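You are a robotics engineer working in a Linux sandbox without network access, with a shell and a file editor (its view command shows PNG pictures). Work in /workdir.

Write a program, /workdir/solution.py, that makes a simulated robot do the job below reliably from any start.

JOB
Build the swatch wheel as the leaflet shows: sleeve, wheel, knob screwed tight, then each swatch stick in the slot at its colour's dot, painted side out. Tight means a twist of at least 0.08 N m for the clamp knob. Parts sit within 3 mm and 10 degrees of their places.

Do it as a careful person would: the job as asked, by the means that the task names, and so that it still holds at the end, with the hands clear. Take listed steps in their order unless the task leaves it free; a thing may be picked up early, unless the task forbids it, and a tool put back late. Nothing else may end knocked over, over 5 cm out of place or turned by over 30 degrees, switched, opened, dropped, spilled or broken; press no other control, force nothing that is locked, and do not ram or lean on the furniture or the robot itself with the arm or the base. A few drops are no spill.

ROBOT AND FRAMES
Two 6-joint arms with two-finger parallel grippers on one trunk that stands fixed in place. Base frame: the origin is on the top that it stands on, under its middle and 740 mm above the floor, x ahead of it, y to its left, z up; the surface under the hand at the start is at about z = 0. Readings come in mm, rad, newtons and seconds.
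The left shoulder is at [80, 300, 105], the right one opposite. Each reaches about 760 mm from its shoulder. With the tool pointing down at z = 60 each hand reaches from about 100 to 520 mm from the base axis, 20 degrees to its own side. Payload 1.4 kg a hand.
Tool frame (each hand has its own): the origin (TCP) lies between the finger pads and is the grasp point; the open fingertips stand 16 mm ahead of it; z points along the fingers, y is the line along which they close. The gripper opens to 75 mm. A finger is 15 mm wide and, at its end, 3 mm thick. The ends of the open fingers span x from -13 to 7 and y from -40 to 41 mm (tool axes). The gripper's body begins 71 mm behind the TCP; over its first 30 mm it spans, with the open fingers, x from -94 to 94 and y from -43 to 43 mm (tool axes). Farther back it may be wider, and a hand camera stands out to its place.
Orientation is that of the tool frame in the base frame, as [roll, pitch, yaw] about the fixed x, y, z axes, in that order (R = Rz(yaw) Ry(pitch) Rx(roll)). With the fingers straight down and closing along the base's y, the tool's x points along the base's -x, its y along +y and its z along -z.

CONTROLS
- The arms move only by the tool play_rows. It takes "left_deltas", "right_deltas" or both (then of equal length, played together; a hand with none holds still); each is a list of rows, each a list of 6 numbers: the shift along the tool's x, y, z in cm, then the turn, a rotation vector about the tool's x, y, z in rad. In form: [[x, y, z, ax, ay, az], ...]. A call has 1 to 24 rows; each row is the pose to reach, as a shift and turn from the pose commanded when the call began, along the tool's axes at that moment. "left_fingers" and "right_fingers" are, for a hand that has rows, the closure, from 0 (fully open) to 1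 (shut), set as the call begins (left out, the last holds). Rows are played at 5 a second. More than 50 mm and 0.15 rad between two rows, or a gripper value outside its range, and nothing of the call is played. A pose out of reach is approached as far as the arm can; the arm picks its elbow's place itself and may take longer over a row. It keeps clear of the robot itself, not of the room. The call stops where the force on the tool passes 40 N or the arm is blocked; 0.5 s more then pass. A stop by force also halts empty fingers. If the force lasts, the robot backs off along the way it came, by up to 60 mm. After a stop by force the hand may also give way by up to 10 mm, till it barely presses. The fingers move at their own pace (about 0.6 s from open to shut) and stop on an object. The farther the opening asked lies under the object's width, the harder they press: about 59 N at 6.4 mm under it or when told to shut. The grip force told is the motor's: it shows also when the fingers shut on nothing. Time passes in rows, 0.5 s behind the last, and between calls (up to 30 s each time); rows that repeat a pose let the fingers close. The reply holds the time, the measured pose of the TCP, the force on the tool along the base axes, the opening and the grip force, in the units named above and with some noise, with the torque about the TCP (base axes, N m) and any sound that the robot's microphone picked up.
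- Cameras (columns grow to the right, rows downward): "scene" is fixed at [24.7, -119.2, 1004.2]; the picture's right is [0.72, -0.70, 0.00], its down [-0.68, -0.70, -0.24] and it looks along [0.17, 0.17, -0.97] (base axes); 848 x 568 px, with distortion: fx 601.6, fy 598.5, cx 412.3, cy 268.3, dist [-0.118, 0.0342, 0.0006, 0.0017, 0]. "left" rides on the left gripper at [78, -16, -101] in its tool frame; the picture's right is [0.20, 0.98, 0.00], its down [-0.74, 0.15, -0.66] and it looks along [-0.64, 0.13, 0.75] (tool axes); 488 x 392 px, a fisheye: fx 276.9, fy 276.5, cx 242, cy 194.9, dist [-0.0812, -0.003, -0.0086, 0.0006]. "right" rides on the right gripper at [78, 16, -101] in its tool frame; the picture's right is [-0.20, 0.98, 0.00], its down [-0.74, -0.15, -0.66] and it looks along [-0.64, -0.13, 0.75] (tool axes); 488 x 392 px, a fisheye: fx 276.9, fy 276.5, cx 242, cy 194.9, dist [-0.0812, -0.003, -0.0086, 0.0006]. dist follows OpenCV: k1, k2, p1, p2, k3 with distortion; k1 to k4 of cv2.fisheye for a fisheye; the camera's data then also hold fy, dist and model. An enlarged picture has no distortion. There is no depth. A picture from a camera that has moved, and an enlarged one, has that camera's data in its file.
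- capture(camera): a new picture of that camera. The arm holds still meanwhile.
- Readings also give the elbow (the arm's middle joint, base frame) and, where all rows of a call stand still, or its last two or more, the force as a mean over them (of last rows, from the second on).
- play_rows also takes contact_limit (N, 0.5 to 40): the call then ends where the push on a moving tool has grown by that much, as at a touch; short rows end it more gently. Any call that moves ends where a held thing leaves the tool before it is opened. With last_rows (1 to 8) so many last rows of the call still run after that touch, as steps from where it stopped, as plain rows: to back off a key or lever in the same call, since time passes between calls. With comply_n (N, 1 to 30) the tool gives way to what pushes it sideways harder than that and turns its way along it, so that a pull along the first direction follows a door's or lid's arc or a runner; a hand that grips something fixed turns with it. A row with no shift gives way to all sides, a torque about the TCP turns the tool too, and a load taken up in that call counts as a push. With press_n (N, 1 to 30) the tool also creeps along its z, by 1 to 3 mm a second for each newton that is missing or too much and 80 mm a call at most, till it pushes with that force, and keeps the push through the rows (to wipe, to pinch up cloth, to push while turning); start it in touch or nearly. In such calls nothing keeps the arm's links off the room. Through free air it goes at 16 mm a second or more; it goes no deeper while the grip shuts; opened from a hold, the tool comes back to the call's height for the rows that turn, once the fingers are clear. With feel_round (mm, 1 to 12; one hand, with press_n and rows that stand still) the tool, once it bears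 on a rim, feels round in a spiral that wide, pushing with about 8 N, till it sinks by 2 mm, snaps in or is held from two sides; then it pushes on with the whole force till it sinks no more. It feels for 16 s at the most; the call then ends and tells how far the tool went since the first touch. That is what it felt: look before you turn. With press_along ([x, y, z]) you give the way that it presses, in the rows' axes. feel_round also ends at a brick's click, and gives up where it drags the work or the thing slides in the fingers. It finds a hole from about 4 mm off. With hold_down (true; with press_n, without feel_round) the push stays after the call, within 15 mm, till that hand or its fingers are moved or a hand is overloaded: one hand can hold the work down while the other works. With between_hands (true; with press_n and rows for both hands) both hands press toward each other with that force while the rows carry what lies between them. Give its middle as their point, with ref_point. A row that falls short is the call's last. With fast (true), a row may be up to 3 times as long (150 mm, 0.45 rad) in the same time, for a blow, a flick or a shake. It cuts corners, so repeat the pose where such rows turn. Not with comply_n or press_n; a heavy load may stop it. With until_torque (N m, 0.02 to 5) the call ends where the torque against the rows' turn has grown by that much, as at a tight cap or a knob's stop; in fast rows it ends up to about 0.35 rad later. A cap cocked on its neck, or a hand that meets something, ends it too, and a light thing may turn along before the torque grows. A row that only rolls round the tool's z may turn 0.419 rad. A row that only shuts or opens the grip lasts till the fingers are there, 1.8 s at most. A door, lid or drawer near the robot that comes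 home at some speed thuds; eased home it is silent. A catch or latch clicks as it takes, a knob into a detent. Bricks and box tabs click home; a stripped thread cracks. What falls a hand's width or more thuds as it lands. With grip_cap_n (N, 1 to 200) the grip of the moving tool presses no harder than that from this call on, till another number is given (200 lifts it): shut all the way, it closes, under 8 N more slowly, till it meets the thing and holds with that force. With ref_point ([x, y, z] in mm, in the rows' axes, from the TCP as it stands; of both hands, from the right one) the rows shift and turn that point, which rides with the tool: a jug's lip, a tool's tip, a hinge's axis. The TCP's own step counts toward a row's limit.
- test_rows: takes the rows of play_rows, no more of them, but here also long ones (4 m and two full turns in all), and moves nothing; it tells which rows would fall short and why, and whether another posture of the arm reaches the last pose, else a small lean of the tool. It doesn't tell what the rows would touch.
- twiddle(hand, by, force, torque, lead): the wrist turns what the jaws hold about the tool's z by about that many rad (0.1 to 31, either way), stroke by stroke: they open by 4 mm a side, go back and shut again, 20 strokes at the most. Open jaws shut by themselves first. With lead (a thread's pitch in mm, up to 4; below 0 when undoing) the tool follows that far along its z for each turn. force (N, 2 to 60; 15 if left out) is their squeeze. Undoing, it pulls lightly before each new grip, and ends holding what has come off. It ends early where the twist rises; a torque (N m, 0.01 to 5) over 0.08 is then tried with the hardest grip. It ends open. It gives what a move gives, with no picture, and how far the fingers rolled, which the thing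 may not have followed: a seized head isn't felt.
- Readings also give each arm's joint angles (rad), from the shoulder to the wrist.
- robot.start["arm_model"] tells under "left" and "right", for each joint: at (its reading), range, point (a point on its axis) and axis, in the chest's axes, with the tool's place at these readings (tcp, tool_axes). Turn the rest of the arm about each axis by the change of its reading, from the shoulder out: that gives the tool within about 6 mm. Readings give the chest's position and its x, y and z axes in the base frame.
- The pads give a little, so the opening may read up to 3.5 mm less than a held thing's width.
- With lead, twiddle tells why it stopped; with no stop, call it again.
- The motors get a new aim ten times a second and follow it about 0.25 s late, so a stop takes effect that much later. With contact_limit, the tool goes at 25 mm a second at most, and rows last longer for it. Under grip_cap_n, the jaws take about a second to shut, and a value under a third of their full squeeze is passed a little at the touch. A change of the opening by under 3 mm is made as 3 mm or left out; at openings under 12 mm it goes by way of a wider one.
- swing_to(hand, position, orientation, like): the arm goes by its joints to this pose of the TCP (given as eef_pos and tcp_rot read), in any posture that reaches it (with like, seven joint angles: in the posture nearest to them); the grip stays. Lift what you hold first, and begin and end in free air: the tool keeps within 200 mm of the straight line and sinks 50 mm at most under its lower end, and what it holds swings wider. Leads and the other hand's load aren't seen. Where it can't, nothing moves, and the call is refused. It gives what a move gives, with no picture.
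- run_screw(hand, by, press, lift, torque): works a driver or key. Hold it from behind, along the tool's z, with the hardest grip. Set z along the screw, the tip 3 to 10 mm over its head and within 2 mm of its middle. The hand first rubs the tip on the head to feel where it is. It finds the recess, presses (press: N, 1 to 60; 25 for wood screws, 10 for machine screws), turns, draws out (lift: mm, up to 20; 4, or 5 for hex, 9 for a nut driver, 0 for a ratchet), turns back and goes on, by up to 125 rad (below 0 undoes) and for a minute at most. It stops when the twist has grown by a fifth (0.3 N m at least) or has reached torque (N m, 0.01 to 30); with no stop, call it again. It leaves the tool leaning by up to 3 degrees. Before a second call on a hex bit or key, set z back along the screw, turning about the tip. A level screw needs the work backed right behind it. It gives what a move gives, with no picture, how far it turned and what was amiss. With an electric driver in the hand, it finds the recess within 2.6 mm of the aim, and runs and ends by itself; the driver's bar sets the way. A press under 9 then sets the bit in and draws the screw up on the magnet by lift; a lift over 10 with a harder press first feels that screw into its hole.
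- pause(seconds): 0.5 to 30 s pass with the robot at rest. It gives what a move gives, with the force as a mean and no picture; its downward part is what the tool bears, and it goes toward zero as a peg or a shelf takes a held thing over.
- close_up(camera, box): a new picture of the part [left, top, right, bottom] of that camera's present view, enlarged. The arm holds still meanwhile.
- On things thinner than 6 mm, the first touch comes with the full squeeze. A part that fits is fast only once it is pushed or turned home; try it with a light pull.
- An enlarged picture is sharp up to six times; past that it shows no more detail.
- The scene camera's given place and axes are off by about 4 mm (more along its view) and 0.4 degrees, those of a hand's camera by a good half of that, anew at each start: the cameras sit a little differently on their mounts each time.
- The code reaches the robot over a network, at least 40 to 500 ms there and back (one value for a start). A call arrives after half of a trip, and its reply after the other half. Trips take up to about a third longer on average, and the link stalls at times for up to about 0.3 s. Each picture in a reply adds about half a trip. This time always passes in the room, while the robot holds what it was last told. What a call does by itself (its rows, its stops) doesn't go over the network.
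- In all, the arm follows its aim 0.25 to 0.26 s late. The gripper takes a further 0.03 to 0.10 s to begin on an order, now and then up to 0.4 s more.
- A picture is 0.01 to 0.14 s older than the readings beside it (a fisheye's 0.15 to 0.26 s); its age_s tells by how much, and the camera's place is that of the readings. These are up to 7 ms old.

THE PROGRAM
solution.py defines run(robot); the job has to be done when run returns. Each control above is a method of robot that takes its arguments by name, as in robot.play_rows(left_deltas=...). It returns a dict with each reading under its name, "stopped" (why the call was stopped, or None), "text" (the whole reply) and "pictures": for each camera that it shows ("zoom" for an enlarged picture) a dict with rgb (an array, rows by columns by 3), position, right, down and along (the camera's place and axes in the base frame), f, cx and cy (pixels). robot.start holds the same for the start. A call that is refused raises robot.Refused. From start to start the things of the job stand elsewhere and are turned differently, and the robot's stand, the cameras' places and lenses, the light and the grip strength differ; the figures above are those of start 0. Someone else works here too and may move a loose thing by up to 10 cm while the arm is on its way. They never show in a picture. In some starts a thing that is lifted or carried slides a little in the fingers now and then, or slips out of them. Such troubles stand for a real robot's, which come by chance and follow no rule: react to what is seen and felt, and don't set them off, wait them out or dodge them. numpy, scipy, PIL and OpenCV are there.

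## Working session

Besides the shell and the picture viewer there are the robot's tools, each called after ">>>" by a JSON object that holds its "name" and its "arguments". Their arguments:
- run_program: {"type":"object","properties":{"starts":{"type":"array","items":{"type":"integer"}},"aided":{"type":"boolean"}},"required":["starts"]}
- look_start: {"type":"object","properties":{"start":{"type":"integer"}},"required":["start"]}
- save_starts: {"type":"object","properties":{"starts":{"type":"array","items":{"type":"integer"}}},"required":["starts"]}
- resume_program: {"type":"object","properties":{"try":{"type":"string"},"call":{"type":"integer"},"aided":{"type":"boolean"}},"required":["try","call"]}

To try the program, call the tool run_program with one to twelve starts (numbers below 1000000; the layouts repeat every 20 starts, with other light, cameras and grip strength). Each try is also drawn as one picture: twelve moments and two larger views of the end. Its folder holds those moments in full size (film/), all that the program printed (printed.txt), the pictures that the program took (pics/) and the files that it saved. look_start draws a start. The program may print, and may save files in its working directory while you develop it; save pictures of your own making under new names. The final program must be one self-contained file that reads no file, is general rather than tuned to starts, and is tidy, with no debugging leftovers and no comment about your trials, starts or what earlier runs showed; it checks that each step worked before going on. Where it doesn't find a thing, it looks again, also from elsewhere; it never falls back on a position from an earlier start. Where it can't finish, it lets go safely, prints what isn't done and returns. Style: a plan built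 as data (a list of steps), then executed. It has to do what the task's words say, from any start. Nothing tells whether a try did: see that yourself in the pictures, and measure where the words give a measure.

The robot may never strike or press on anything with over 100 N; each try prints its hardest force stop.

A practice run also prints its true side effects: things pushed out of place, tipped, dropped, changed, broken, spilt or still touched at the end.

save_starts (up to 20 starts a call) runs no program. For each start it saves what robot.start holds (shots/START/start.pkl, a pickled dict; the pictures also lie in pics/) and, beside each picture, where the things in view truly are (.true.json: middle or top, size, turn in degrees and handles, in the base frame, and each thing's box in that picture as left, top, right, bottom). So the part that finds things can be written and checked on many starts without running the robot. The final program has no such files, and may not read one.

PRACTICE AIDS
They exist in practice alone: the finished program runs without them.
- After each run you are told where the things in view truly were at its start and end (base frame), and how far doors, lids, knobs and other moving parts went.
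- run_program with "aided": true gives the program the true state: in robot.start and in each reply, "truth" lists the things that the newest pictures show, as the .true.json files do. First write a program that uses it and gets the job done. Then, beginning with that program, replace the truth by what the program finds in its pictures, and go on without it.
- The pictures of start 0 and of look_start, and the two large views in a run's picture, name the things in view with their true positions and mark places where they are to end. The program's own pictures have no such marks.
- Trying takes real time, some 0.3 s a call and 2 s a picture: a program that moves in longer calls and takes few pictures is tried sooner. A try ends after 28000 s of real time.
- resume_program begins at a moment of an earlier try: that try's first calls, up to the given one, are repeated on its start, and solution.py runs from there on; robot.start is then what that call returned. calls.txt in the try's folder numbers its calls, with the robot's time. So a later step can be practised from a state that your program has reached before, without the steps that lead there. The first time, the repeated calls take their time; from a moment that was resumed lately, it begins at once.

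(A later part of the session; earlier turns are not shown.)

```bash
cd /workdir && cat src/c_*.py src/d_*.py
```

```text
# ------------------------------------------------------------------------------------------ belief

class Belief:
    """A Kalman filter over a tree of frames, with six unknowns for each."""

    def __init__(self):
        self.nodes, self.covariance = [], np.zeros((0, 0))

    def add(self, node):
        self.nodes.append(node)
        self.covariance = np.pad(self.covariance, (0, 6))
        return slice(len(self.covariance) - 6, len(self.covariance))

    def fade(self, node, keep, deviations, about=np.eye(4)):
        """Keeps a part of what is known of a node, and adds fresh doubt about a frame in it."""
        root = adjoint(about) * deviations
        self.covariance[node.slot] *= keep
        self.covariance[:, node.slot] *= keep
        self.covariance[node.slot, node.slot] += root @ root.T

    def correct(self, jacobian, before, step, after):
        """Takes in that a relative pose has moved by step, its covariance going from before to after."""
        gain = self.covariance @ jacobian.T @ inv(before)
        self.covariance -= gain @ (before - after) @ gain.T
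        self.covariance = (self.covariance + self.covariance.T) / 2
        for node in self.nodes:
            node.nudge(gain[node.slot] @ step)


class Node:
    """A frame whose pose in its parent's frame (or else the base frame) is being estimated."""

    def __init__(self, belief, parent=None, local=None, deviations=None):
        self.belief, self.slot = belief, belief.add(self)
        self.parent, self.local = parent, local
        if deviations is not None:
            belief.fade(self, 0, deviations)

    def attach(self, parent, local, deviations, about=np.eye(4)):
        self.parent, self.local = parent, local
        self.belief.fade(self, 0, deviations, about)

    def doubt(self, deviations, about=np.eye(4)):
        self.belief.fade(self, 1, deviations, about)

    @property
    def pose(self):
        return self.parent.pose @ self.local if self.parent else self.local

    def jacobian(self):
        """How the unknowns move this frame, as twists in the base frame."""
        jacobian = self.parent.jacobian() if self.parent else np.zeros((6, len(self.belief.covariance)))
        jacobian[:, self.slot] = self.columns()
        return jacobian

    def columns(self):
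        return adjoint(self.pose)

    def nudge(self, step):
        if self.local is not None:
            self.local = self.local @ twist(step)


class Body(Node):
    """A frame with a shape. Its local pose is None while its place is unknown."""

    def __init__(self, belief, name, shape, *place):
        super().__init__(belief, *place)
        self.name, self.shape = name, shape

    @property
    def known(self):
        return self.local is not None and getattr(self.parent, "known", True)

    @property
    def points(self):
        return apply(self.pose, self.shape.points)


class Chain(Node):
    """The six joints of an arm. Its unknowns are the errors of their readings."""

    AXES = (2, 1, 1, 1, 0, 2)
    FLEX = np.array([0, 0.03, 0.11, 0.2, 0.55, 0]) * DEG  # rad per N m
    MASSES = np.array([1.4, 1.0, 0.85, 0.7])  # upper arm, forearm, wrist, gripper

    def __init__(self, belief, model, chest):
        real = [0, 1, 3, 4, 5, 6]
        points, axes = np.array(model["point"])[real] + chest, np.array(model["axis"])[real]
        tool = frame(model["tcp"] + chest, Rotation.from_matrix(np.transpose(model["tool_axes"])))
        wrist = points[5] + axes[5] * (axes[5] @ (points[4] - points[5]))
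        root = shift(*points[0, :2], points[1, 2])
        self.offset = norm(points[1, :2] - points[0, :2])
        self.lengths = norm(np.diff([*points[1:4], wrist], axis=0), axis=1)
        self.flange = shift(*-seen_from(tool, wrist))
        self.angles, self.errors = self.inverse(inv(root) @ tool), np.zeros(6)
        signs = np.sign((self.screws(self.angles)[1] * axes).sum(1))
        travel = np.array(model["range"])[real] - np.array(model["at"])[real, None]
        self.limits = np.sort(self.angles[:, None] + signs[:, None] * travel, axis=1)
        self.root = root
        super().__init__(belief, Node(belief, None, root, spread(4.5, 0.8)), self.forward(self.angles),
                         np.array([0.7, 0.7, 0.9, 2.2, 1.2, 4.0]) * DEG)

    def links(self, angles):
        steps = [np.eye(4), shift(self.offset), *shift(0, 0, self.lengths), np.eye(4)]
        pose, poses = np.eye(4), []
        for k, step in enumerate(steps):
            pose = pose @ step @ spin(self.AXES[k], angles[..., k])
            poses.append(pose)
        return poses

    def forward(self, angles):
        return self.links(angles)[-1] @ self.flange

    def inverse(self, pose):
        """The joint angles with the elbow up; they are not a number where the pose is out of reach."""
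        wrist = pose @ inv(self.flange)
        x, y, z = np.moveaxis(wrist[..., :3, 3], -1, 0)
        heading = np.arctan2(y, x)
        local = spin(2, -heading) @ wrist
        pitch = np.arctan2(local[..., 0, 2], local[..., 2, 2]) % (2 * np.pi)
        sway = -np.arcsin(np.clip(local[..., 1, 2], -1, 1))
        roll = np.arctan2(local[..., 1, 0], local[..., 1, 1])
        upper, fore, hand = self.lengths
        r, h = np.hypot(x, y) - self.offset - hand * np.sin(pitch), z - hand * np.cos(pitch)
        cosine = (r * r + h * h - upper ** 2 - fore ** 2) / (2 * upper * fore)
        elbow = np.arccos(np.where(np.abs(cosine) < 1, cosine, np.nan))
        shoulder = np.arctan2(r, h) - np.arctan2(fore * np.sin(elbow), upper + fore * np.cos(elbow))
        return np.stack([heading, shoulder, elbow, pitch - shoulder - elbow, sway, roll], -1)

    def screws(self, angles):
        links = self.links(angles)
        return (np.stack([link[..., :3, 3] for link in links], -2),
                np.stack([link[..., :3, axis] for link, axis in zip(links, self.AXES)], -2), links[-1])

    def sag(self, angles):
        """How far the links bend under their own weight, as joint angles."""
        points, axes, last = self.screws(angles)
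        centres = [points[..., 1:3, :].mean(-2), points[..., 2:4, :].mean(-2), points[..., 4, :],
                   (last @ self.flange @ shift(0, 0, -110))[..., :3, 3]]
        torque = 0
        for mass, centre, joints in zip(self.MASSES, centres, (2, 3, 4, 6)):
            moment = (np.cross(centre[..., None, :] - points, -9.81e-3 * mass * Z) * axes).sum(-1)
            torque = torque + moment * (np.arange(6) < joints)
        return self.FLEX * torque

    def bent(self, angles):
        return angles + self.errors + self.sag(angles)

    def margin(self, angles):
        room = np.minimum(angles - self.limits[:, 0], self.limits[:, 1] - angles)
        return np.nan_to_num(room.min(-1), nan=-1.0)

    def columns(self):
        points, axes, _ = self.screws(self.bent(self.angles))
        return adjoint(self.parent.pose) @ np.c_[np.cross(points, axes), axes].T

    def nudge(self, step):
        self.errors = self.errors + step
        self.local = self.forward(self.bent(self.angles))


# ------------------------------------------------------------------------------------------ vision

TONE = np.array([[1 / 3, 1.4, -0.7], [1 / 3, -1.4, -0.7], [1 / 3, 0, 1.4]])  # brightness and two hues


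def tone(rgb):
    return np.log(np.asarray(rgb, float) + 15) @ TONE


def contrast(change, outside, colour):
    """The strength of a change of tone, counted in full where it leads away from the colour."""
    away = tone(outside) - tone(colour)
    away[..., 0] -= np.clip(away[..., 0], -0.25, 0.25)
    return 0.75 * np.maximum((change * unit(away)).sum(-1), 0) + 0.25 * norm(change, axis=-1)


def showing(edges, eye):
    """Which edge samples show to one eye or to each of many."""
    a, b = (eye @ edges[:, k].T > (edges[:, k] * edges[:, 0]).sum(1) for k in (3, 4))
    return a != b


def hidden(eye, points, bodies):
    result = np.zeros(len(points), bool)
    for body in bodies:
        back = inv(body.pose)
        start, ends = apply(back, eye[None])[0], apply(back, points)
        for solid in body.shape.solids:
            result |= solid.hides(start, ends)
    return result


class Lens:
    """The projection of a picture, from points in its camera's frame."""

    def __init__(self, picture):
        self.size = np.array(picture["rgb"].shape[1::-1])
        self.focal = np.array([picture["f"], picture.get("fy", picture["f"])])
        self.middle = np.array([picture["cx"], picture["cy"]])
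        self.fisheye = picture["dist"] if picture.get("model") == "fisheye" else None

    def pixels(self, points):
        across, depth = points[..., :2], points[..., 2:]
        if self.fisheye is None:
            return across / np.maximum(depth, 1e-3) * self.focal + self.middle
        radius = norm(across, axis=-1, keepdims=True) + 1e-9
        angle = np.minimum(np.arctan2(radius, depth), 1.4)
        bend = np.polyval([*self.fisheye[::-1], 1], angle * angle)
        return across * (angle * bend / radius) * self.focal + self.middle

    def inside(self, pixels, border=3):
        framed = ((pixels > border) & (pixels < self.size - 1 - border)).all(-1)
        if self.fisheye is None:
            return framed
        return framed & (norm(pixels - self.middle, axis=-1) < self.size[0] / 2 - border)


class View(Lens):
    """A picture from a camera, with the bodies that may hide each other in it."""

    def __init__(self, picture, camera, bodies, cast):
        super().__init__(picture)
        self.rgb = (picture["rgb"] / cast).astype(np.float32)
        self.camera, self.bodies, self.blurred = camera, bodies, {}
        self.free = np.ones(self.rgb.shape[:2], np.uint8)

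    def colours(self, pixels, blur=1.0):
        blur = round(blur * 4) / 4
        if blur not in self.blurred:
            self.blurred[blur] = cv2.GaussianBlur(self.rgb, (0, 0), blur)
        places = np.clip(pixels, -9, 9999).reshape(-1, 2).astype(np.float32)
        rows = np.pad(places, ((0, 1000 - len(places) % 1000), (0, 0))).reshape(-1, 1000, 2)
        values = cv2.remap(self.blurred[blur], rows, None, cv2.INTER_LINEAR, borderMode=cv2.BORDER_REPLICATE)
        return values.reshape(-1, 3)[:len(places)].reshape(pixels.shape[:-1] + (3,))

    def visible(self, body, pose):
        """The edge samples in sight of a body that has this pose in the camera's frame."""
        eye = inv(pose)[:3, 3]
        edges = body.shape.edges[showing(body.shape.edges, eye)]
        edges = edges[self.inside(self.pixels(apply(pose, edges[:, 0])))]
        for solid in body.shape.solids:
            edges = edges[~solid.hides(eye, edges[:, 0])]
        others = [other for other in self.bodies if other is not body and other.known]
        return edges[~hidden(self.camera.pose[:3, 3], apply(body.pose, edges[:, 0]), others)]

    def extent(self, body):
        """About how many pixels of a body's edges are in sight."""
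        pose = inv(self.camera.pose) @ body.pose
        pixels = self.pixels(apply(pose, self.visible(body, pose)[:, 0]))
        return 8 * len(np.unique(pixels // 8, axis=0))

    def normals(self, points, tangents, outward):
        """The pixels of edge points, and the outward normals of the edges there."""
        pixels = self.pixels(points)
        ahead = unit(self.pixels(points + 0.1 * tangents) - pixels)
        side = np.sign((np.cross(points, tangents) * outward).sum(-1, keepdims=True))
        return pixels, side * ahead[..., ::-1] * (-1, 1)

    def score(self, poses, edges, gap):
        """How well the edges, at each of many poses, part their colour from another one (0 to 1)."""
        scores = []
        for batch in np.array_split(poses, 1 + len(poses) * len(edges) // 300000):
            shown = showing(edges, seen_from(batch, np.zeros(3)))
            i, k = np.nonzero(shown)
            turned = edges[k, :3] @ np.swapaxes(batch[i, :3, :3], 1, 2)
            pixels, normals = self.normals(turned[:, 0] + batch[i, :3, 3], turned[:, 1], turned[:, 2])
            inner, outer = (self.colours(pixels + s * gap * normals, max(1, gap / 3)) for s in (-1, 1))
            strength = contrast(tone(outer) - tone(inner), outer, edges[k, 5])
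            likeness = 1 / (1 + (((tone(inner) - tone(edges[k, 5])) / (0.9, 0.4, 0.4)) ** 2).sum(1))
            column, row = np.clip(pixels, 0, self.size - 1).astype(int).T
            merit = strength / (strength + 0.15) * likeness * self.inside(pixels) * self.free[row, column]
            scores.append(np.bincount(i, merit, len(batch)) / (shown.sum(1) + 1))
        return np.concatenate(scores)

    def trace(self, pose, edges, span):
        """Looks across each edge for up to span pixels. Gives the places found, normals and weights."""
        pixels, normals = self.normals(apply(pose, edges[:, 0]), *(edges[:, k] @ pose[:3, :3].T for k in (1, 2)))
        step = max(0.5, span / 8)
        offsets = np.arange(-int(span / step) - 2, int(span / step) + 3) * step
        lines = pixels[:, None] + offsets[:, None] * normals[:, None]
        aside = (normals[:, ::-1] * (-1.5, 1.5))[:, None]
        blur = max(0.75, step)
        colours = sum(self.colours(lines + s * aside, blur) for s in (-1, 0, 1)) / 3
        change = (colours[:, 2:] - colours[:, :-2]) / (colours.mean(1, keepdims=True) + 15) @ TONE
        outside = self.colours(lines[:, 1:-1] + 2 * blur * normals[:, None], blur)
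        strength = contrast(change, outside, edges[:, None, 5])[:, 1:-1]
        size = norm(change, axis=-1)
        strength *= (size[:, 1:-1] >= size[:, :-2]) & (size[:, 1:-1] > size[:, 2:])
        rows, best = np.arange(len(edges)), np.argmax(strength * np.exp(-(offsets[2:-2] / span) ** 2), 1)
        a, b, c = (size[rows, best + k] for k in range(3))
        found = offsets[best + 2] + step * np.clip((a - c) / np.minimum(2 * (a - 2 * b + c), -1e-6), -0.5, 0.5)
        return pixels + found[:, None] * normals, normals, np.clip(strength[rows, best] / 0.04, 0, 1) ** 2

    def slopes(self, pose, edges, normals):
        """How many pixels each edge moves outward with each part of a twist of the body."""
        steps = spread(0.01, 0.01)
        moved = self.pixels(apply(pose @ twist(np.diag(steps)), edges[:, 0]))
        return ((moved - self.pixels(apply(pose, edges[:, 0]))) * normals).sum(-1).T / steps

    def fit(self, body, guess, prior, within=None):
        """Fits a body's pose. Gives the twist from the guess, its covariance and the share of edges found."""
        edges, offset = self.visible(body, guess), np.zeros(6)
        if len(edges) < 12:
            return offset, prior, 0.0
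        root = np.linalg.cholesky(prior if within is None else inv(inv(prior) + np.diag(within ** -2.0)))
        random = np.random.default_rng(0)
        doubt = np.percentile(norm(self.slopes(guess, edges, self.trace(guess, edges, 2)[1]) @ root, axis=1), 80)
        width = 1.6
        while doubt * width > 2.5:
            tries = offset + width * random.normal(size=(1200, 6)) @ root.T
            tries[0] = offset
            scores = self.score(guess @ twist(tries), edges[::1 + len(edges) // 90],
                                np.clip(doubt * width / 3, 1.5, 7))
            offset = tries[np.argmax(scores - 0.004 * ((tries @ inv(root).T) ** 2).sum(1))]
            width /= 2.5
        stiffness = np.pad(inv(prior), (0, 1))
        stiffness[6, 6] = 1 / 0.5 ** 2
        state = np.r_[offset, 0.0]  # the seventh unknown lets the whole outline swell
        for span in (np.clip(3 * doubt, 3, 6), 3, 2):
            edges = self.visible(body, guess @ twist(state[:6]))
            if len(edges) < 12:
                return np.zeros(6), prior, 0.0
            found, normals, weights = self.trace(guess @ twist(state[:6]), edges, span)
            slopes = np.c_[self.slopes(guess @ twist(state[:6]), edges, normals), np.ones(len(edges))]
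            for reach in span * np.array([0.7, 0.5, 0.4]):
                pixels = self.pixels(apply(guess @ twist(state[:6]), edges[:, 0]))
                misses = ((pixels - found) * normals).sum(1) + state[6]
                trust = weights / (1 + (misses / reach) ** 2) ** 2
                trust *= min(1, 60 / (trust.sum() + 1e-9)) / 0.6 ** 2
                information = slopes.T @ (slopes * trust[:, None]) + stiffness
                state -= np.linalg.solve(information, slopes.T @ (trust * misses) + stiffness @ state)
        return state[:6], inv(information)[:6, :6], np.mean(weights * (np.abs(misses) < 1.2))

    def observe(self, body, least=0.45, within=None):
        """Looks for a body near its believed place and, if it is there, corrects the belief."""
        belief = body.belief
        jacobian = adjoint(inv(body.pose)) @ (body.jacobian() - self.camera.jacobian())
        misfit = max(0.2 / body.shape.radius, 0.003)  # how far the model's own size and turn may be off
        ray = np.r_[seen_from(body.pose, self.camera.pose[:3, 3]), 0, 0, 0] * misfit
        prior = (jacobian @ belief.covariance @ jacobian.T + np.outer(ray, ray)
                 + np.diag(spread(0.7 * misfit * body.shape.radius, misfit / DEG) ** 2))
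        step, posterior, share = self.fit(body, inv(self.camera.pose) @ body.pose, prior, within)
        found = share >= least + step @ inv(prior) @ step / 100
        if found:
            belief.correct(jacobian, prior, step, posterior)
        return found

    def observe_moved(self, body, node, deviations, about=np.eye(4)):
        """Looks for a body once more, supposing that a node has moved by about so much."""
        before = body.belief.covariance.copy()
        node.doubt(deviations, about)
        found = self.observe(body, 0.6)
        if not found:
            body.belief.covariance = before
        return found

    def blank(self, bodies):
        """Leaves what these bodies cover, and nothing else, out of the scores."""
        self.free[:] = 1
        for body in bodies:
            for solid in body.shape.solids:
                points = apply(inv(self.camera.pose) @ body.pose, solid.points)
                if points[:, 2].min() > 10:
                    outline = cv2.convexHull(self.pixels(points).astype(np.int32))
                    cv2.fillConvexPoly(self.free, outline, 0)

    def search(self, body, places, coarseness):
        """The best of many places for a body, and its score. They lie about coarseness mm apart."""
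        poses = inv(self.camera.pose) @ places
        centres = apply(poses, body.shape.centre[None])[:, 0]
        order = np.nonzero(self.inside(self.pixels(centres), -100 * (body.shape.radius > 200)))[0]
        if not len(order):
            return None, 0.0
        gap = np.clip(0.7 * coarseness * self.focal[0] / np.median(norm(centres[order], axis=1)), 1.5, 7)
        edges = np.random.default_rng(0).permutation(body.shape.edges)
        while True:
            count = max(12, 1200000 // len(order))
            scores = self.score(poses[order], edges[:count], gap)
            if count >= len(edges):
                return places[order[np.argmax(scores)]], scores.max()
            order = order[np.argsort(-scores)[:len(order) // 12]]
```

```bash
cd /workdir && cat src/e_*.py src/f0*.py src/f1*.py
```

```text
# --------------------------------------------------------------------------------------------- arm

class Drag:
    """How far each motor rests behind its command: a bias from the load, plus friction either way."""

    FRICTION = np.array([5, 8, 9.5, 7, 6.5, 5.5]) * 1e-3
    PRIOR = np.diag([4e-3, 2e-3]) ** 2
    SCATTER = 2e-3

    def __init__(self):
        self.state, self.covariance = np.c_[np.zeros(6), self.FRICTION], np.tile(self.PRIOR, (6, 1, 1))
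        self.bias, self.friction = self.state.T

    def fade(self, keep):
        self.covariance = keep ** 2 * self.covariance + (1 - keep ** 2) * self.PRIOR
        self.friction += (1 - keep) * 0.3 * (self.FRICTION - self.friction)

    def learn(self, senses, gaps):
        """Takes in the gaps left by joints that have turned in these senses (1, -1, or 0 for none)."""
        slopes = np.c_[np.abs(senses), senses]
        shared = np.einsum("jab,jb->ja", self.covariance, slopes)
        gain = shared / ((slopes * shared).sum(1, keepdims=True) + self.SCATTER ** 2)
        self.state += gain * np.clip(gaps - (slopes * self.state).sum(1), -0.02, 0.02)[:, None]
        self.covariance -= gain[:, :, None] * shared[:, None]


class Arm:
    """One arm. Poses given to it are true ones; it makes up for its errors, friction and backlash."""

    SLACK = spread(0.7, 0.15)  # what the model of the joints leaves unexplained
    BACKLASH = np.array([3, 1, 0.9, 1.2, 3, 3]) * 1e-3  # how far each link trails its motor
    SUBSETS = np.stack(grid(*[(0, 1)] * 6), 1)
    RADII = np.array([135, 125, 125, 50, 60])
    FULL_WIDTH = 75.0

    def __init__(self, robot, belief, side):
        self.robot, self.belief, self.side = robot, belief, side
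        start, picture = robot.start, robot.start["pictures"][side]
        self.chain = Chain(belief, start["arm_model"][side], np.array(start["chest position"]))
        self.tool = Node(belief, self.chain, np.eye(4), self.SLACK)
        self.mount = inv(self.tool_reading(start)) @ self.camera_reading(picture)
        self.camera = Node(belief, self.tool, self.mount, spread(2, 0.25))
        self.lens, self.cast = Lens(picture), np.ones(3)
        self.fingers = [Body(belief, "finger", finger_shape(s), self.tool) for s in (-1, 1)]
        self.palm = Body(belief, "palm", palm_shape(-np.sign(self.mount[1, 3])), self.tool, np.eye(4))
        self.drag, self.sent, self.held, self.opening = Drag(), None, None, self.FULL_WIDTH
        self.take_readings(start)

    def tool_reading(self, reply):
        return frame(reply[f"{self.side}_eef_pos"], Rotation.from_euler("xyz", reply[f"{self.side}_tcp_rot"]))

    @staticmethod
    def camera_reading(picture):
        axes = np.c_[picture["right"], picture["down"], picture["along"]]
        return frame(picture["position"], Rotation.from_matrix(axes))

    @property
    def angles(self):
        return self.chain.angles

    @property
    def bodies(self):
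        return [*self.fingers, self.palm] + ([self.held] if self.held else [])

    @property
    def origin(self):
        """The joint command that rows start from, as far as it is known."""
        return self.motors if self.sent is None else self.sent

    def follow(self, reading, commands=()):
        """Takes in a reading of the tool's pose, reached by these commands. The links trail the motors."""
        self.motors, angles = self.chain.inverse(inv(self.chain.root) @ reading), self.angles
        loose = self.drag.friction + self.BACKLASH + 3 * Drag.SCATTER
        for command in commands:
            angles = np.clip(angles, command - self.drag.bias - loose, command - self.drag.bias + loose)
        angles = np.clip(angles, self.motors - self.BACKLASH, self.motors + self.BACKLASH)
        keep = np.exp(-norm(angles - self.angles) / 0.4 - 0.01)
        self.tool.local = twist(keep * untwist(self.tool.local))
        self.belief.fade(self.tool, keep, self.SLACK * np.sqrt(1 - keep ** 2))
        self.drag.fade(keep)
        self.chain.angles = angles
        self.chain.nudge(0)

    def take_readings(self, reply, commands=()):
        self.follow(self.tool_reading(reply), commands)
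        self.width, self.joints = reply[f"{self.side}_width"], list(reply[f"{self.side}_joint angles"])
        for side, finger in zip((-1, 1), self.fingers):
            finger.attach(self.tool, shift(0, side * self.width / 2), spread((0.1, 0.3, 0.1), 0.02))

    def call(self, control, commands=(), **arguments):
        try:
            reply = getattr(self.robot, control)(**arguments)
        except self.robot.Refused as refusal:
            raise Setback(f"{control} was refused: {refusal}") from refusal
        if "clock" in reply:
            self.take_readings(reply, () if reply["stopped"] else commands)
        return reply

    def aim(self, tools):
        """The joint angles at which the tool truly has these poses."""
        angles = self.chain.inverse(inv(self.chain.parent.pose) @ tools @ inv(self.tool.local)) - self.chain.errors
        return angles - self.chain.sag(angles)

    def tools(self, angles):
        """The true poses of the tool at these joint angles."""
        return self.chain.parent.pose @ self.chain.forward(self.chain.bent(angles)) @ self.tool.local

    def spheres(self, angles):
        """The middles of the spheres round wrist and hand that the robot keeps from its other arm's."""
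        links = self.chain.links(angles)
        hand = apply(links[-1] @ self.chain.flange, np.array([(-44, 0, -80), (0, 0, 0), self.mount[:3, 3]]))
        points = np.concatenate([np.stack([links[3], links[4]], -3)[..., :3, 3], hand], -2)
        return apply(self.chain.root, points)

    def within_limits(self, angles):
        return np.clip(angles, self.chain.limits[:, 0] + 0.003, self.chain.limits[:, 1] - 0.003)

    def play(self, commands, opening=None, **options):
        """Plays rows through these joint commands."""
        if opening is not None:
            self.opening = opening
        commands = np.vstack([self.origin, self.within_limits(commands)])
        counts = 1 + (row_lengths(self.chain.forward(commands)) / 1.08).astype(int)
        commands = np.vstack([np.linspace(a, b, n + 1)[1:] for a, b, n in zip(commands, commands[1:], counts)])
        for angles in np.array_split(commands, 1 + (len(commands) - 1) // 24):
            rows = untwist(inv(self.chain.forward(self.origin)) @ self.chain.forward(angles)) / (10, 10, 10, 1, 1, 1)
            reply = self.call("play_rows", angles, **options, **{
                f"{self.side}_deltas": rows.tolist(), f"{self.side}_fingers": 1 - self.opening / self.FULL_WIDTH})
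            if reply["stopped"] or "out of reach" in reply["text"]:
                self.sent = None
                raise Stop(f"the {self.side} arm: {reply['stopped'] or 'a row fell short'}")
            if self.sent is not None:
                self.sent = angles[-1]

    def regain_command(self):
        """After a stop the commanded pose is not known; in free air a swing on the spot sets it anew."""
        if self.sent is None:
            angles = np.clip(self.motors, self.chain.limits[:, 0] + 0.01, self.chain.limits[:, 1] - 0.01)
            pose = self.chain.root @ self.chain.forward(angles)
            self.call("swing_to", hand=self.side, like=self.joints, position=pose[:3, 3].tolist(),
                      orientation=Rotation.from_matrix(pose[:3, :3]).as_euler("xyz").tolist())
            self.sent = angles

    def set_fingers(self, opening, **options):
        """Opens or shuts the fingers with the arm's joints eased."""
        here = self.motors if self.sent is None else self.angles + self.drag.bias
        self.play(np.tile(here, (4, 1)), opening, **options)

    def steer(self, path, free, **options):
        """Takes the links through these angles. In free air it learns the drag on the joints."""
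        path, before = self.within_limits(path), self.angles
        ahead = path[np.minimum(np.arange(len(path)) + 2, len(path) - 1)]
        meant = np.array(list(accumulate(np.diff(ahead, axis=0, prepend=[before]) / 0.001,
                                         lambda sense, step: np.clip(sense + step, -1, 1), initial=0))[1:])
        self.play(path + self.drag.bias + meant * (self.drag.friction + self.BACKLASH), **options)
        if free and self.sent is not None:
            moved = np.abs(self.angles - before) > 0.0007
            senses = np.where(moved, np.sign(self.angles - before), np.trunc(meant[-1]))
            self.drag.learn(senses, self.sent - self.motors + ~moved * senses * Drag.SCATTER)

    def glide(self, goal, step=5.0, free=True):
        """Moves straight to a pose, step mm a row."""
        way = untwist(inv(self.tool.pose) @ goal)
        count = int(max(2, np.ceil(norm(way[:3]) / step), np.ceil(norm(way[3:]) / 0.05)))
        path = self.aim(self.tool.pose @ twist(way * np.linspace(0, 1, count + 1)[1:, None]))
        if not np.isfinite(path).all():
            raise Setback("a pose is out of reach")
        self.steer(path, free)

    def trim(self, goal, point, tolerance):
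        """Nears a pose with only those joints that gain more at a point of the tool than they scatter."""
        centre = shift(*apply(self.tool.pose, point[None])[0])
        scales = spread((1, 1, 2.5), (2, 2, 3))
        miss = untwist(inv(centre) @ goal @ inv(self.tool.pose) @ centre) / scales
        slopes = adjoint(inv(centre)) @ self.chain.columns() / scales[:, None] * self.SUBSETS[:, None]
        steps = (self.within_limits(self.angles + np.linalg.pinv(slopes) @ miss) - self.angles) * self.SUBSETS
        left = np.einsum("sij,sj->si", slopes, steps) - miss
        costs = (left ** 2).sum(1) + Drag.SCATTER ** 2 * (slopes ** 2).sum((1, 2))
        if costs[0] - costs.min() < tolerance ** 2:
            return False
        self.steer(self.angles + np.linspace(0, steps[np.argmin(costs)], 3)[1:], True)
        return True

    def settle(self, goal, point, tolerance, tries=5):
        """Comes to a pose, judged at a point of the tool, until a further try promises too little."""
        if norm(untwist(inv(self.tool.pose) @ goal) / spread(5, 3)) > 1:
            self.glide(goal)
        for _ in range(tries):
            if not self.trim(goal, point, tolerance):
                break

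    def nodded(self, angles, drop):
        """These angles with the shoulder alone turned so that the hand sinks by drop."""
        return angles + np.eye(6)[1] * drop / (norm(self.chain.forward(angles)[:2, 3]) - self.chain.offset)

# ------------------------------------------------------------------------------------------- parts

Grip = namedtuple("Grip", "pose width opening cost")  # the tool in the part's frame


class Seat(namedtuple("Seat", "parent local depth mouth")):
    """A place for a part. The part is free from depth above it, and fits closely from mouth down."""

    def pose(self, height=0.0):
        return self.parent.pose @ self.local @ shift(0, 0, height)


def grips(yaws, tilts, liked, tips, width, opening, cost=0.0, pad=8.0):
    """Grips from above, with the fingertips at a height and the last pad mm of them round the axis."""
    return [Grip(shift(0, 0, tips + pad * np.cos(tilt * DEG) + 6 * abs(np.sin(tilt * DEG)))
                 @ pointing(yaw * DEG, tilt * DEG) @ shift(0, 0, pad - 16), width, opening,
                 cost + ((tilt - liked) / 50) ** 2) for yaw in yaws for tilt in tilts]


class Part(Body):
    """A loose part. Its spins are the turns that leave it as it is."""

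    def __init__(self, belief, name, shape, ways, spins=turns(360), play=spread((0.5, 0.5, 1), 2)):
        super().__init__(belief, name, shape)
        self.grips, self.spins, self.play = ways, spins, play
        self.grip = self.seat = None

    def rest(self, seat, spun=np.eye(4)):
        self.seat = seat
        deviations = self.play if seat.depth else spread((2, 2, 0.2), (0.3, 0.3, 3))
        self.attach(seat.parent, seat.local @ spun, deviations, shift(0, 0, 5))

    def nudge(self, step):
        super().nudge(step * (1, 1, 1, 1, 1, len(self.spins) == 1))


def make_parts(belief):
    stick_grips = (grips((90, 270), range(-16, 41, 8), 16, 47, 3, 22, pad=14)
                   + grips((0, 180), range(-16, 41, 8), 16, 49, 16, 32, 0.6, 12))
    parts = [Part(belief, "sleeve", sleeve_shape(), grips([0], range(15, 50, 10), 30, 25, 20, 50), turns(15)),
             Part(belief, "wheel", wheel_shape(), grips(range(0, 360, 15), range(0, 30, 8), 8, DISC_TOP + 3, 31, 60)),
             Part(belief, "knob", knob_shape(), grips([0], range(8, 33, 8), 12, 3.5, 28, 56), turns(15)),
             *(Part(belief, colour, stick_shape(paint), stick_grips, play=spread(0.5, (2.5, 4, 3)))
               for colour, paint in PAINTS.items())]
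    return {part.name: part for part in parts}

# ------------------------------------------------------------------------------------------- bench

def direction(azimuth, elevation):
    return (spin(2, azimuth * DEG) @ spin(1, -elevation * DEG))[:3, 0]


def patch(x, y, half):
    """Points that span a square on the board."""
    return block(x + half * np.array([-1, 0, 1]), y + half * np.array([-1, 0, 1]), [BOARD_TOP])


STANCES = {  # how each thing may rest on the board, and the step of the search for it
    "board": (turns(3, -90, 90), 12), "foot": (turns(15), 6),
    "wheel": (turns(10), 7), "sleeve": (turns(360), 3), "knob": (turns(360), 3),
    "stick": (turns(10) @ shift(37, 0, 1.5) @ spin(1, -90 * DEG), 4)}


class Bench:
    """The arms and the things before them: looking at them and moving clear of them."""

    MAST = np.vstack([circle(50, z, 12, 10) for z in range(0, 500, 30)])
    ROOM = 40.0

    def __init__(self, robot):
        self.belief = belief = Belief()
        self.arms = {side: Arm(robot, belief, side) for side in ("left", "right")}
        self.board, self.foot = Body(belief, "board", board_shape()), Body(belief, "foot", foot_shape())
        self.racks = [Body(belief, "rack", rack_shape(), self.board, place, spread(0.6, 0.15)) for place in RACKS]
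        self.parts = make_parts(belief)
        self.wheel, self.sticks = self.parts["wheel"], [self.parts[colour] for colour in PAINTS]
        self.rack_seats = [Seat(rack, slot, RACK_TOP, RACK_TOP) for rack in self.racks for slot in RACK_SLOTS]
        self.wheel_seats = [Seat(self.wheel, slot, *[DISC_TOP - SLOT_FLOOR] * 2) for slot in WHEEL_SLOTS]
        self.things = [self.board, self.foot, *self.racks, *self.parts.values()]
        self.stand = np.vstack([self.MAST] + [circle(55, z, 12, *arm.chain.root[:2, 3])
                                              for arm in self.arms.values() for z in range(20, 180, 30)])

    def other(self, arm):
        return next(other for other in self.arms.values() if other is not arm)

    def holder(self, part):
        return next((arm for arm in self.arms.values() if arm.held is part), None)

    @property
    def bodies(self):
        return [b for b in self.things[1:] if b.known] + [b for arm in self.arms.values() for b in arm.bodies[:3]]

    # ------------------------------------------------------------------------------------- moving

    def obstacles(self, arm, without=(), other_hand=True):
        bodies = [b for b in self.things[1:] if b.known and b is not arm.held and b not in without]
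        if other_hand:
            bodies += self.other(arm).bodies[:3]
        return np.vstack([self.stand] + [b.points for b in bodies])

    def clearance(self, arm, tools, points, width=None, loaded=True):
        """The room round a hand at each pose: to the points, the board, and the leaflet behind it."""
        width = arm.width if width is None else width
        pieces = [(shift(0, s * width / 2), f.shape) for s, f in zip((-1, 1), arm.fingers)]
        pieces += [(b.local, b.shape) for b in arm.bodies[2:3 + loaded]]
        far = self.board.pose[0, 3] + BOARD_SIZE[0] / 2 if self.board.known else np.inf
        floor = BOARD_TOP - 5 if self.foot.known else BOARD_TOP + POST_TOP
        room = np.full(len(tools), self.ROOM)
        for local, shape in pieces:
            poses = tools @ local
            for solid in shape.solids:
                x, _, z = np.moveaxis(apply(poses, solid.corners), -1, 0)
                room = np.minimum(room, np.minimum(z - floor, far + 0.45 * z - x).min(1))
                centres = apply(poses, solid.centre[None])[:, 0]
                squares = (centres ** 2).sum(1)[:, None] - 2 * centres @ points.T + (points ** 2).sum(1)
                i, k = np.nonzero(squares < (solid.radius + room.clip(0))[:, None] ** 2)
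                np.minimum.at(room, i, solid.heights(seen_from(poses[i], points[k])).max(1, initial=-99))
        return room

    def route(self, arm, goal, width):
        """Joint angles, row by row, that lead to a goal on the arch with the most room, or None."""
        t = np.linspace(0, 1, 33)
        progress = np.clip((t - 0.1) / 0.8, 0, 1)
        direct = arm.angles + (progress ** 2 * (3 - 2 * progress))[:, None] * (goal - arm.angles)
        rise, draw = (a[:, None] for a in grid((0, 30, 60, 100, 150), (0, 50, 110, -40)))
        arch = np.clip(np.minimum(t, 1 - t) / 0.25, 0, 1)
        back = draw * np.sin(np.pi * progress)
        paths = arm.within_limits(arm.aim(shift(-back * np.cos(direct[:, 0]), -back * np.sin(direct[:, 0]), rise * arch)
                                          @ arm.tools(direct)))
        paths = paths[np.isfinite(paths).all((1, 2))]
        tools = arm.tools(paths)
        room = self.clearance(arm, tools.reshape(-1, 4, 4), self.obstacles(arm), width).reshape(len(paths), -1)
        least = np.minimum(room[:, 1:], room[:, :-1])
        rows = row_lengths(tools) / np.clip(least / 30, 0.25, 1)
        cost = (rows * (1 + 6 * np.clip(1 - least / 30, 0, 2) ** 2)).sum(1)
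        cost[room.min(1) < np.minimum(6, room[:, [0, -1]].min(1) - 0.7)] = np.inf
        best = np.argmin(cost)
        if not np.isfinite(cost[best]):
            return None
        clock = np.r_[0, np.cumsum(rows[best] + 1e-6)]
        times = np.linspace(0, clock[-1], int(clock[-1]) + 3)[1:]
        return np.stack([np.interp(times, clock, joint) for joint in paths[best].T], 1)

    def travel(self, arm, tool, opening=None):
        arm.regain_command()
        goal = arm.aim(tool)
        if arm.chain.margin(goal) < -6 * DEG:
            raise Setback("a pose is out of reach")
        path = self.route(arm, arm.within_limits(goal), max(arm.width, opening or 0))
        if path is None:
            raise Setback(f"no free way for the {arm.side} arm")
        arm.play(path + arm.drag.bias, opening)

    def park(self, arm):
        rest = arm.chain.root @ spin(2, np.sign(arm.chain.root[1, 3]) * 15 * DEG) @ shift(215, 0, 130) @ pointing(0, 25 * DEG)
        if norm((rest - arm.tool.pose)[:3, 3]) > 20:
            self.travel(arm, rest)

    # ------------------------------------------------------------------------------------ looking

    def viewpoint(self, arm, points, dislike, distances, other_angles):
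        """The tool pose that shows these points best, or None. dislike rates the directions to the eye.

        It keeps well away from the other arm, at each of the joint angles given for that.
        """
        yaw, tilt, distance, aside = grid(np.arange(0, 360, 15) * DEG, np.arange(10, 70, 8) * DEG,
                                          distances, np.array([-25, 0, 25]) * DEG)
        centre = points.mean(0)
        spot = arm.mount @ spin(0, 21 * DEG) @ spin(1, aside) @ shift(0, 0, distance)
        tools = shift(*centre) @ pointing(yaw, tilt) @ shift(*-spot[:, :3, 3].T)
        angles = arm.aim(tools)
        cameras = tools @ arm.mount
        framed = arm.lens.inside(arm.lens.pixels(apply(inv(cameras), points)), 12).mean(1)
        cost = (dislike(unit(cameras[:, :3, 3] - centre)) + distance / 600 + 3 * (1 - framed)
                + 0.1 * np.abs(aside) + 0.03 * norm(angles - arm.angles, axis=1))
        apart = norm(arm.spheres(angles)[:, None, :, None] - self.other(arm).spheres(other_angles)[:, None], axis=-1)
        order = np.nonzero((arm.chain.margin(angles) > 5 * DEG)
                           & (apart > arm.RADII[:, None] + arm.RADII).all((1, 2, 3)))[0]
        order = order[self.clearance(arm, tools[order], self.obstacles(arm), arm.FULL_WIDTH) > 30]
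        others = [b for b in self.bodies if b not in arm.bodies]
        best, lowest = None, np.inf
        for k in order[np.argsort(cost[order])][:80]:
            if cost[k] >= lowest:
                break
            blind = hidden(cameras[k, :3, 3], points, others)
            blind |= hidden(arm.camera.pose[:3, 3], apply(arm.tool.pose @ inv(tools[k]), points), arm.bodies)
            if cost[k] + 2 * blind.mean() < lowest:
                best, lowest = tools[k], cost[k] + 2 * blind.mean()
        return best

    def face(self, arm, points, toward, distances=(190, 240, 300)):
        """Brings a hand's camera to where it sees the points from about this direction."""
        self.park(self.other(arm))
        tool = self.viewpoint(arm, points, lambda eyes: 3 * (1 - eyes @ toward), distances, self.other(arm).angles[None])
        if tool is None:
            raise Setback(f"no place to look from for the {arm.side} hand")
        self.travel(arm, tool, None if arm.held else arm.FULL_WIDTH)

    def look(self, arm, points=None, subject=None):
        """Takes a picture, enlarged round the points if any, and sets the belief by the landmarks in it."""
        if points is None:
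            picture = arm.call("capture", camera=arm.side)["pictures"][arm.side]
        else:
            points = apply(inv(arm.camera.pose), points)
            pixels = np.clip(arm.lens.pixels(points), 0, arm.lens.size)
            side = max(np.ptp(pixels, axis=0).max() + 24, 125 * arm.lens.focal[0] / norm(points.mean(0)))
            side = min(side, arm.lens.size[1] - 2)
            low = np.clip((pixels.min(0) + pixels.max(0) - side) / 2, 0, arm.lens.size - side - 1)
            high = low + side
            picture = arm.call("close_up", camera=arm.side, box=[int(v) for v in (*low, *high)])["pictures"]["zoom"]
        arm.follow(arm.camera_reading(picture) @ inv(arm.mount))
        view = View(picture, arm.camera, self.bodies, arm.cast)
        landmarks = [b for b in (self.wheel, self.foot, *self.racks) if b.known and b is not subject and not self.holder(b)]
        found = False
        for landmark in sorted(landmarks, key=view.extent, reverse=True):
            if view.extent(landmark) > 60:
                found |= view.observe(landmark, 0.55) or (
                    not found and view.extent(landmark) > 200 and view.observe_moved(landmark, arm.tool, 3 * arm.SLACK))
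        return view

    def spot(self, view, body):
        """Looks for a body all over a picture, in each of its stances on the board."""
        stances, coarseness = STANCES.get(body.name, STANCES["stick"])
        x, y = grid(np.arange(150, 520, coarseness), np.arange(-380, 420, coarseness))
        spots = np.c_[x, y, np.full(len(x), BOARD_TOP)]
        if self.board.known:
            spots = spots[(np.abs(seen_from(self.board.pose, spots)[:, :2]) < BOARD_SIZE / 2).all(1)]
        for other in self.things[1:]:
            if other.known and other is not body and body is not self.board:
                low = apply(inv(other.pose), spots + 5 * Z)
                spots = spots[np.min([s.heights(low).max(1) for s in other.shape.solids], 0) > 4]
        view.blank(b for b in self.bodies if b is not body)
        place, score = view.search(body, (shift(*spots.T)[:, None] @ stances).reshape(-1, 4, 4), coarseness)
        view.blank([])
        if score < 0.12:
            return False
        turn = np.abs(place[2, :3]) > 0.7
        deviations = np.r_[np.where(turn, 0.15, coarseness), np.where(turn, coarseness, 0.1) / body.shape.radius]
        body.attach(None, place, deviations * np.r_[np.where(turn, 1, 8), np.where(turn, 4, 1)])
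        if body in (self.foot, self.wheel):
            step = view.fit(body, inv(view.camera.pose) @ place, np.diag(deviations ** 2))[0]
            body.local = view.search(body, place @ twist(step) @ turns(3), 2)[0]
        view.bodies = self.bodies
        if not view.observe(body, 0.8 if body is self.board else 0.6, np.maximum(deviations, spread(4, 3))):
            body.local = None
        return body.known
```

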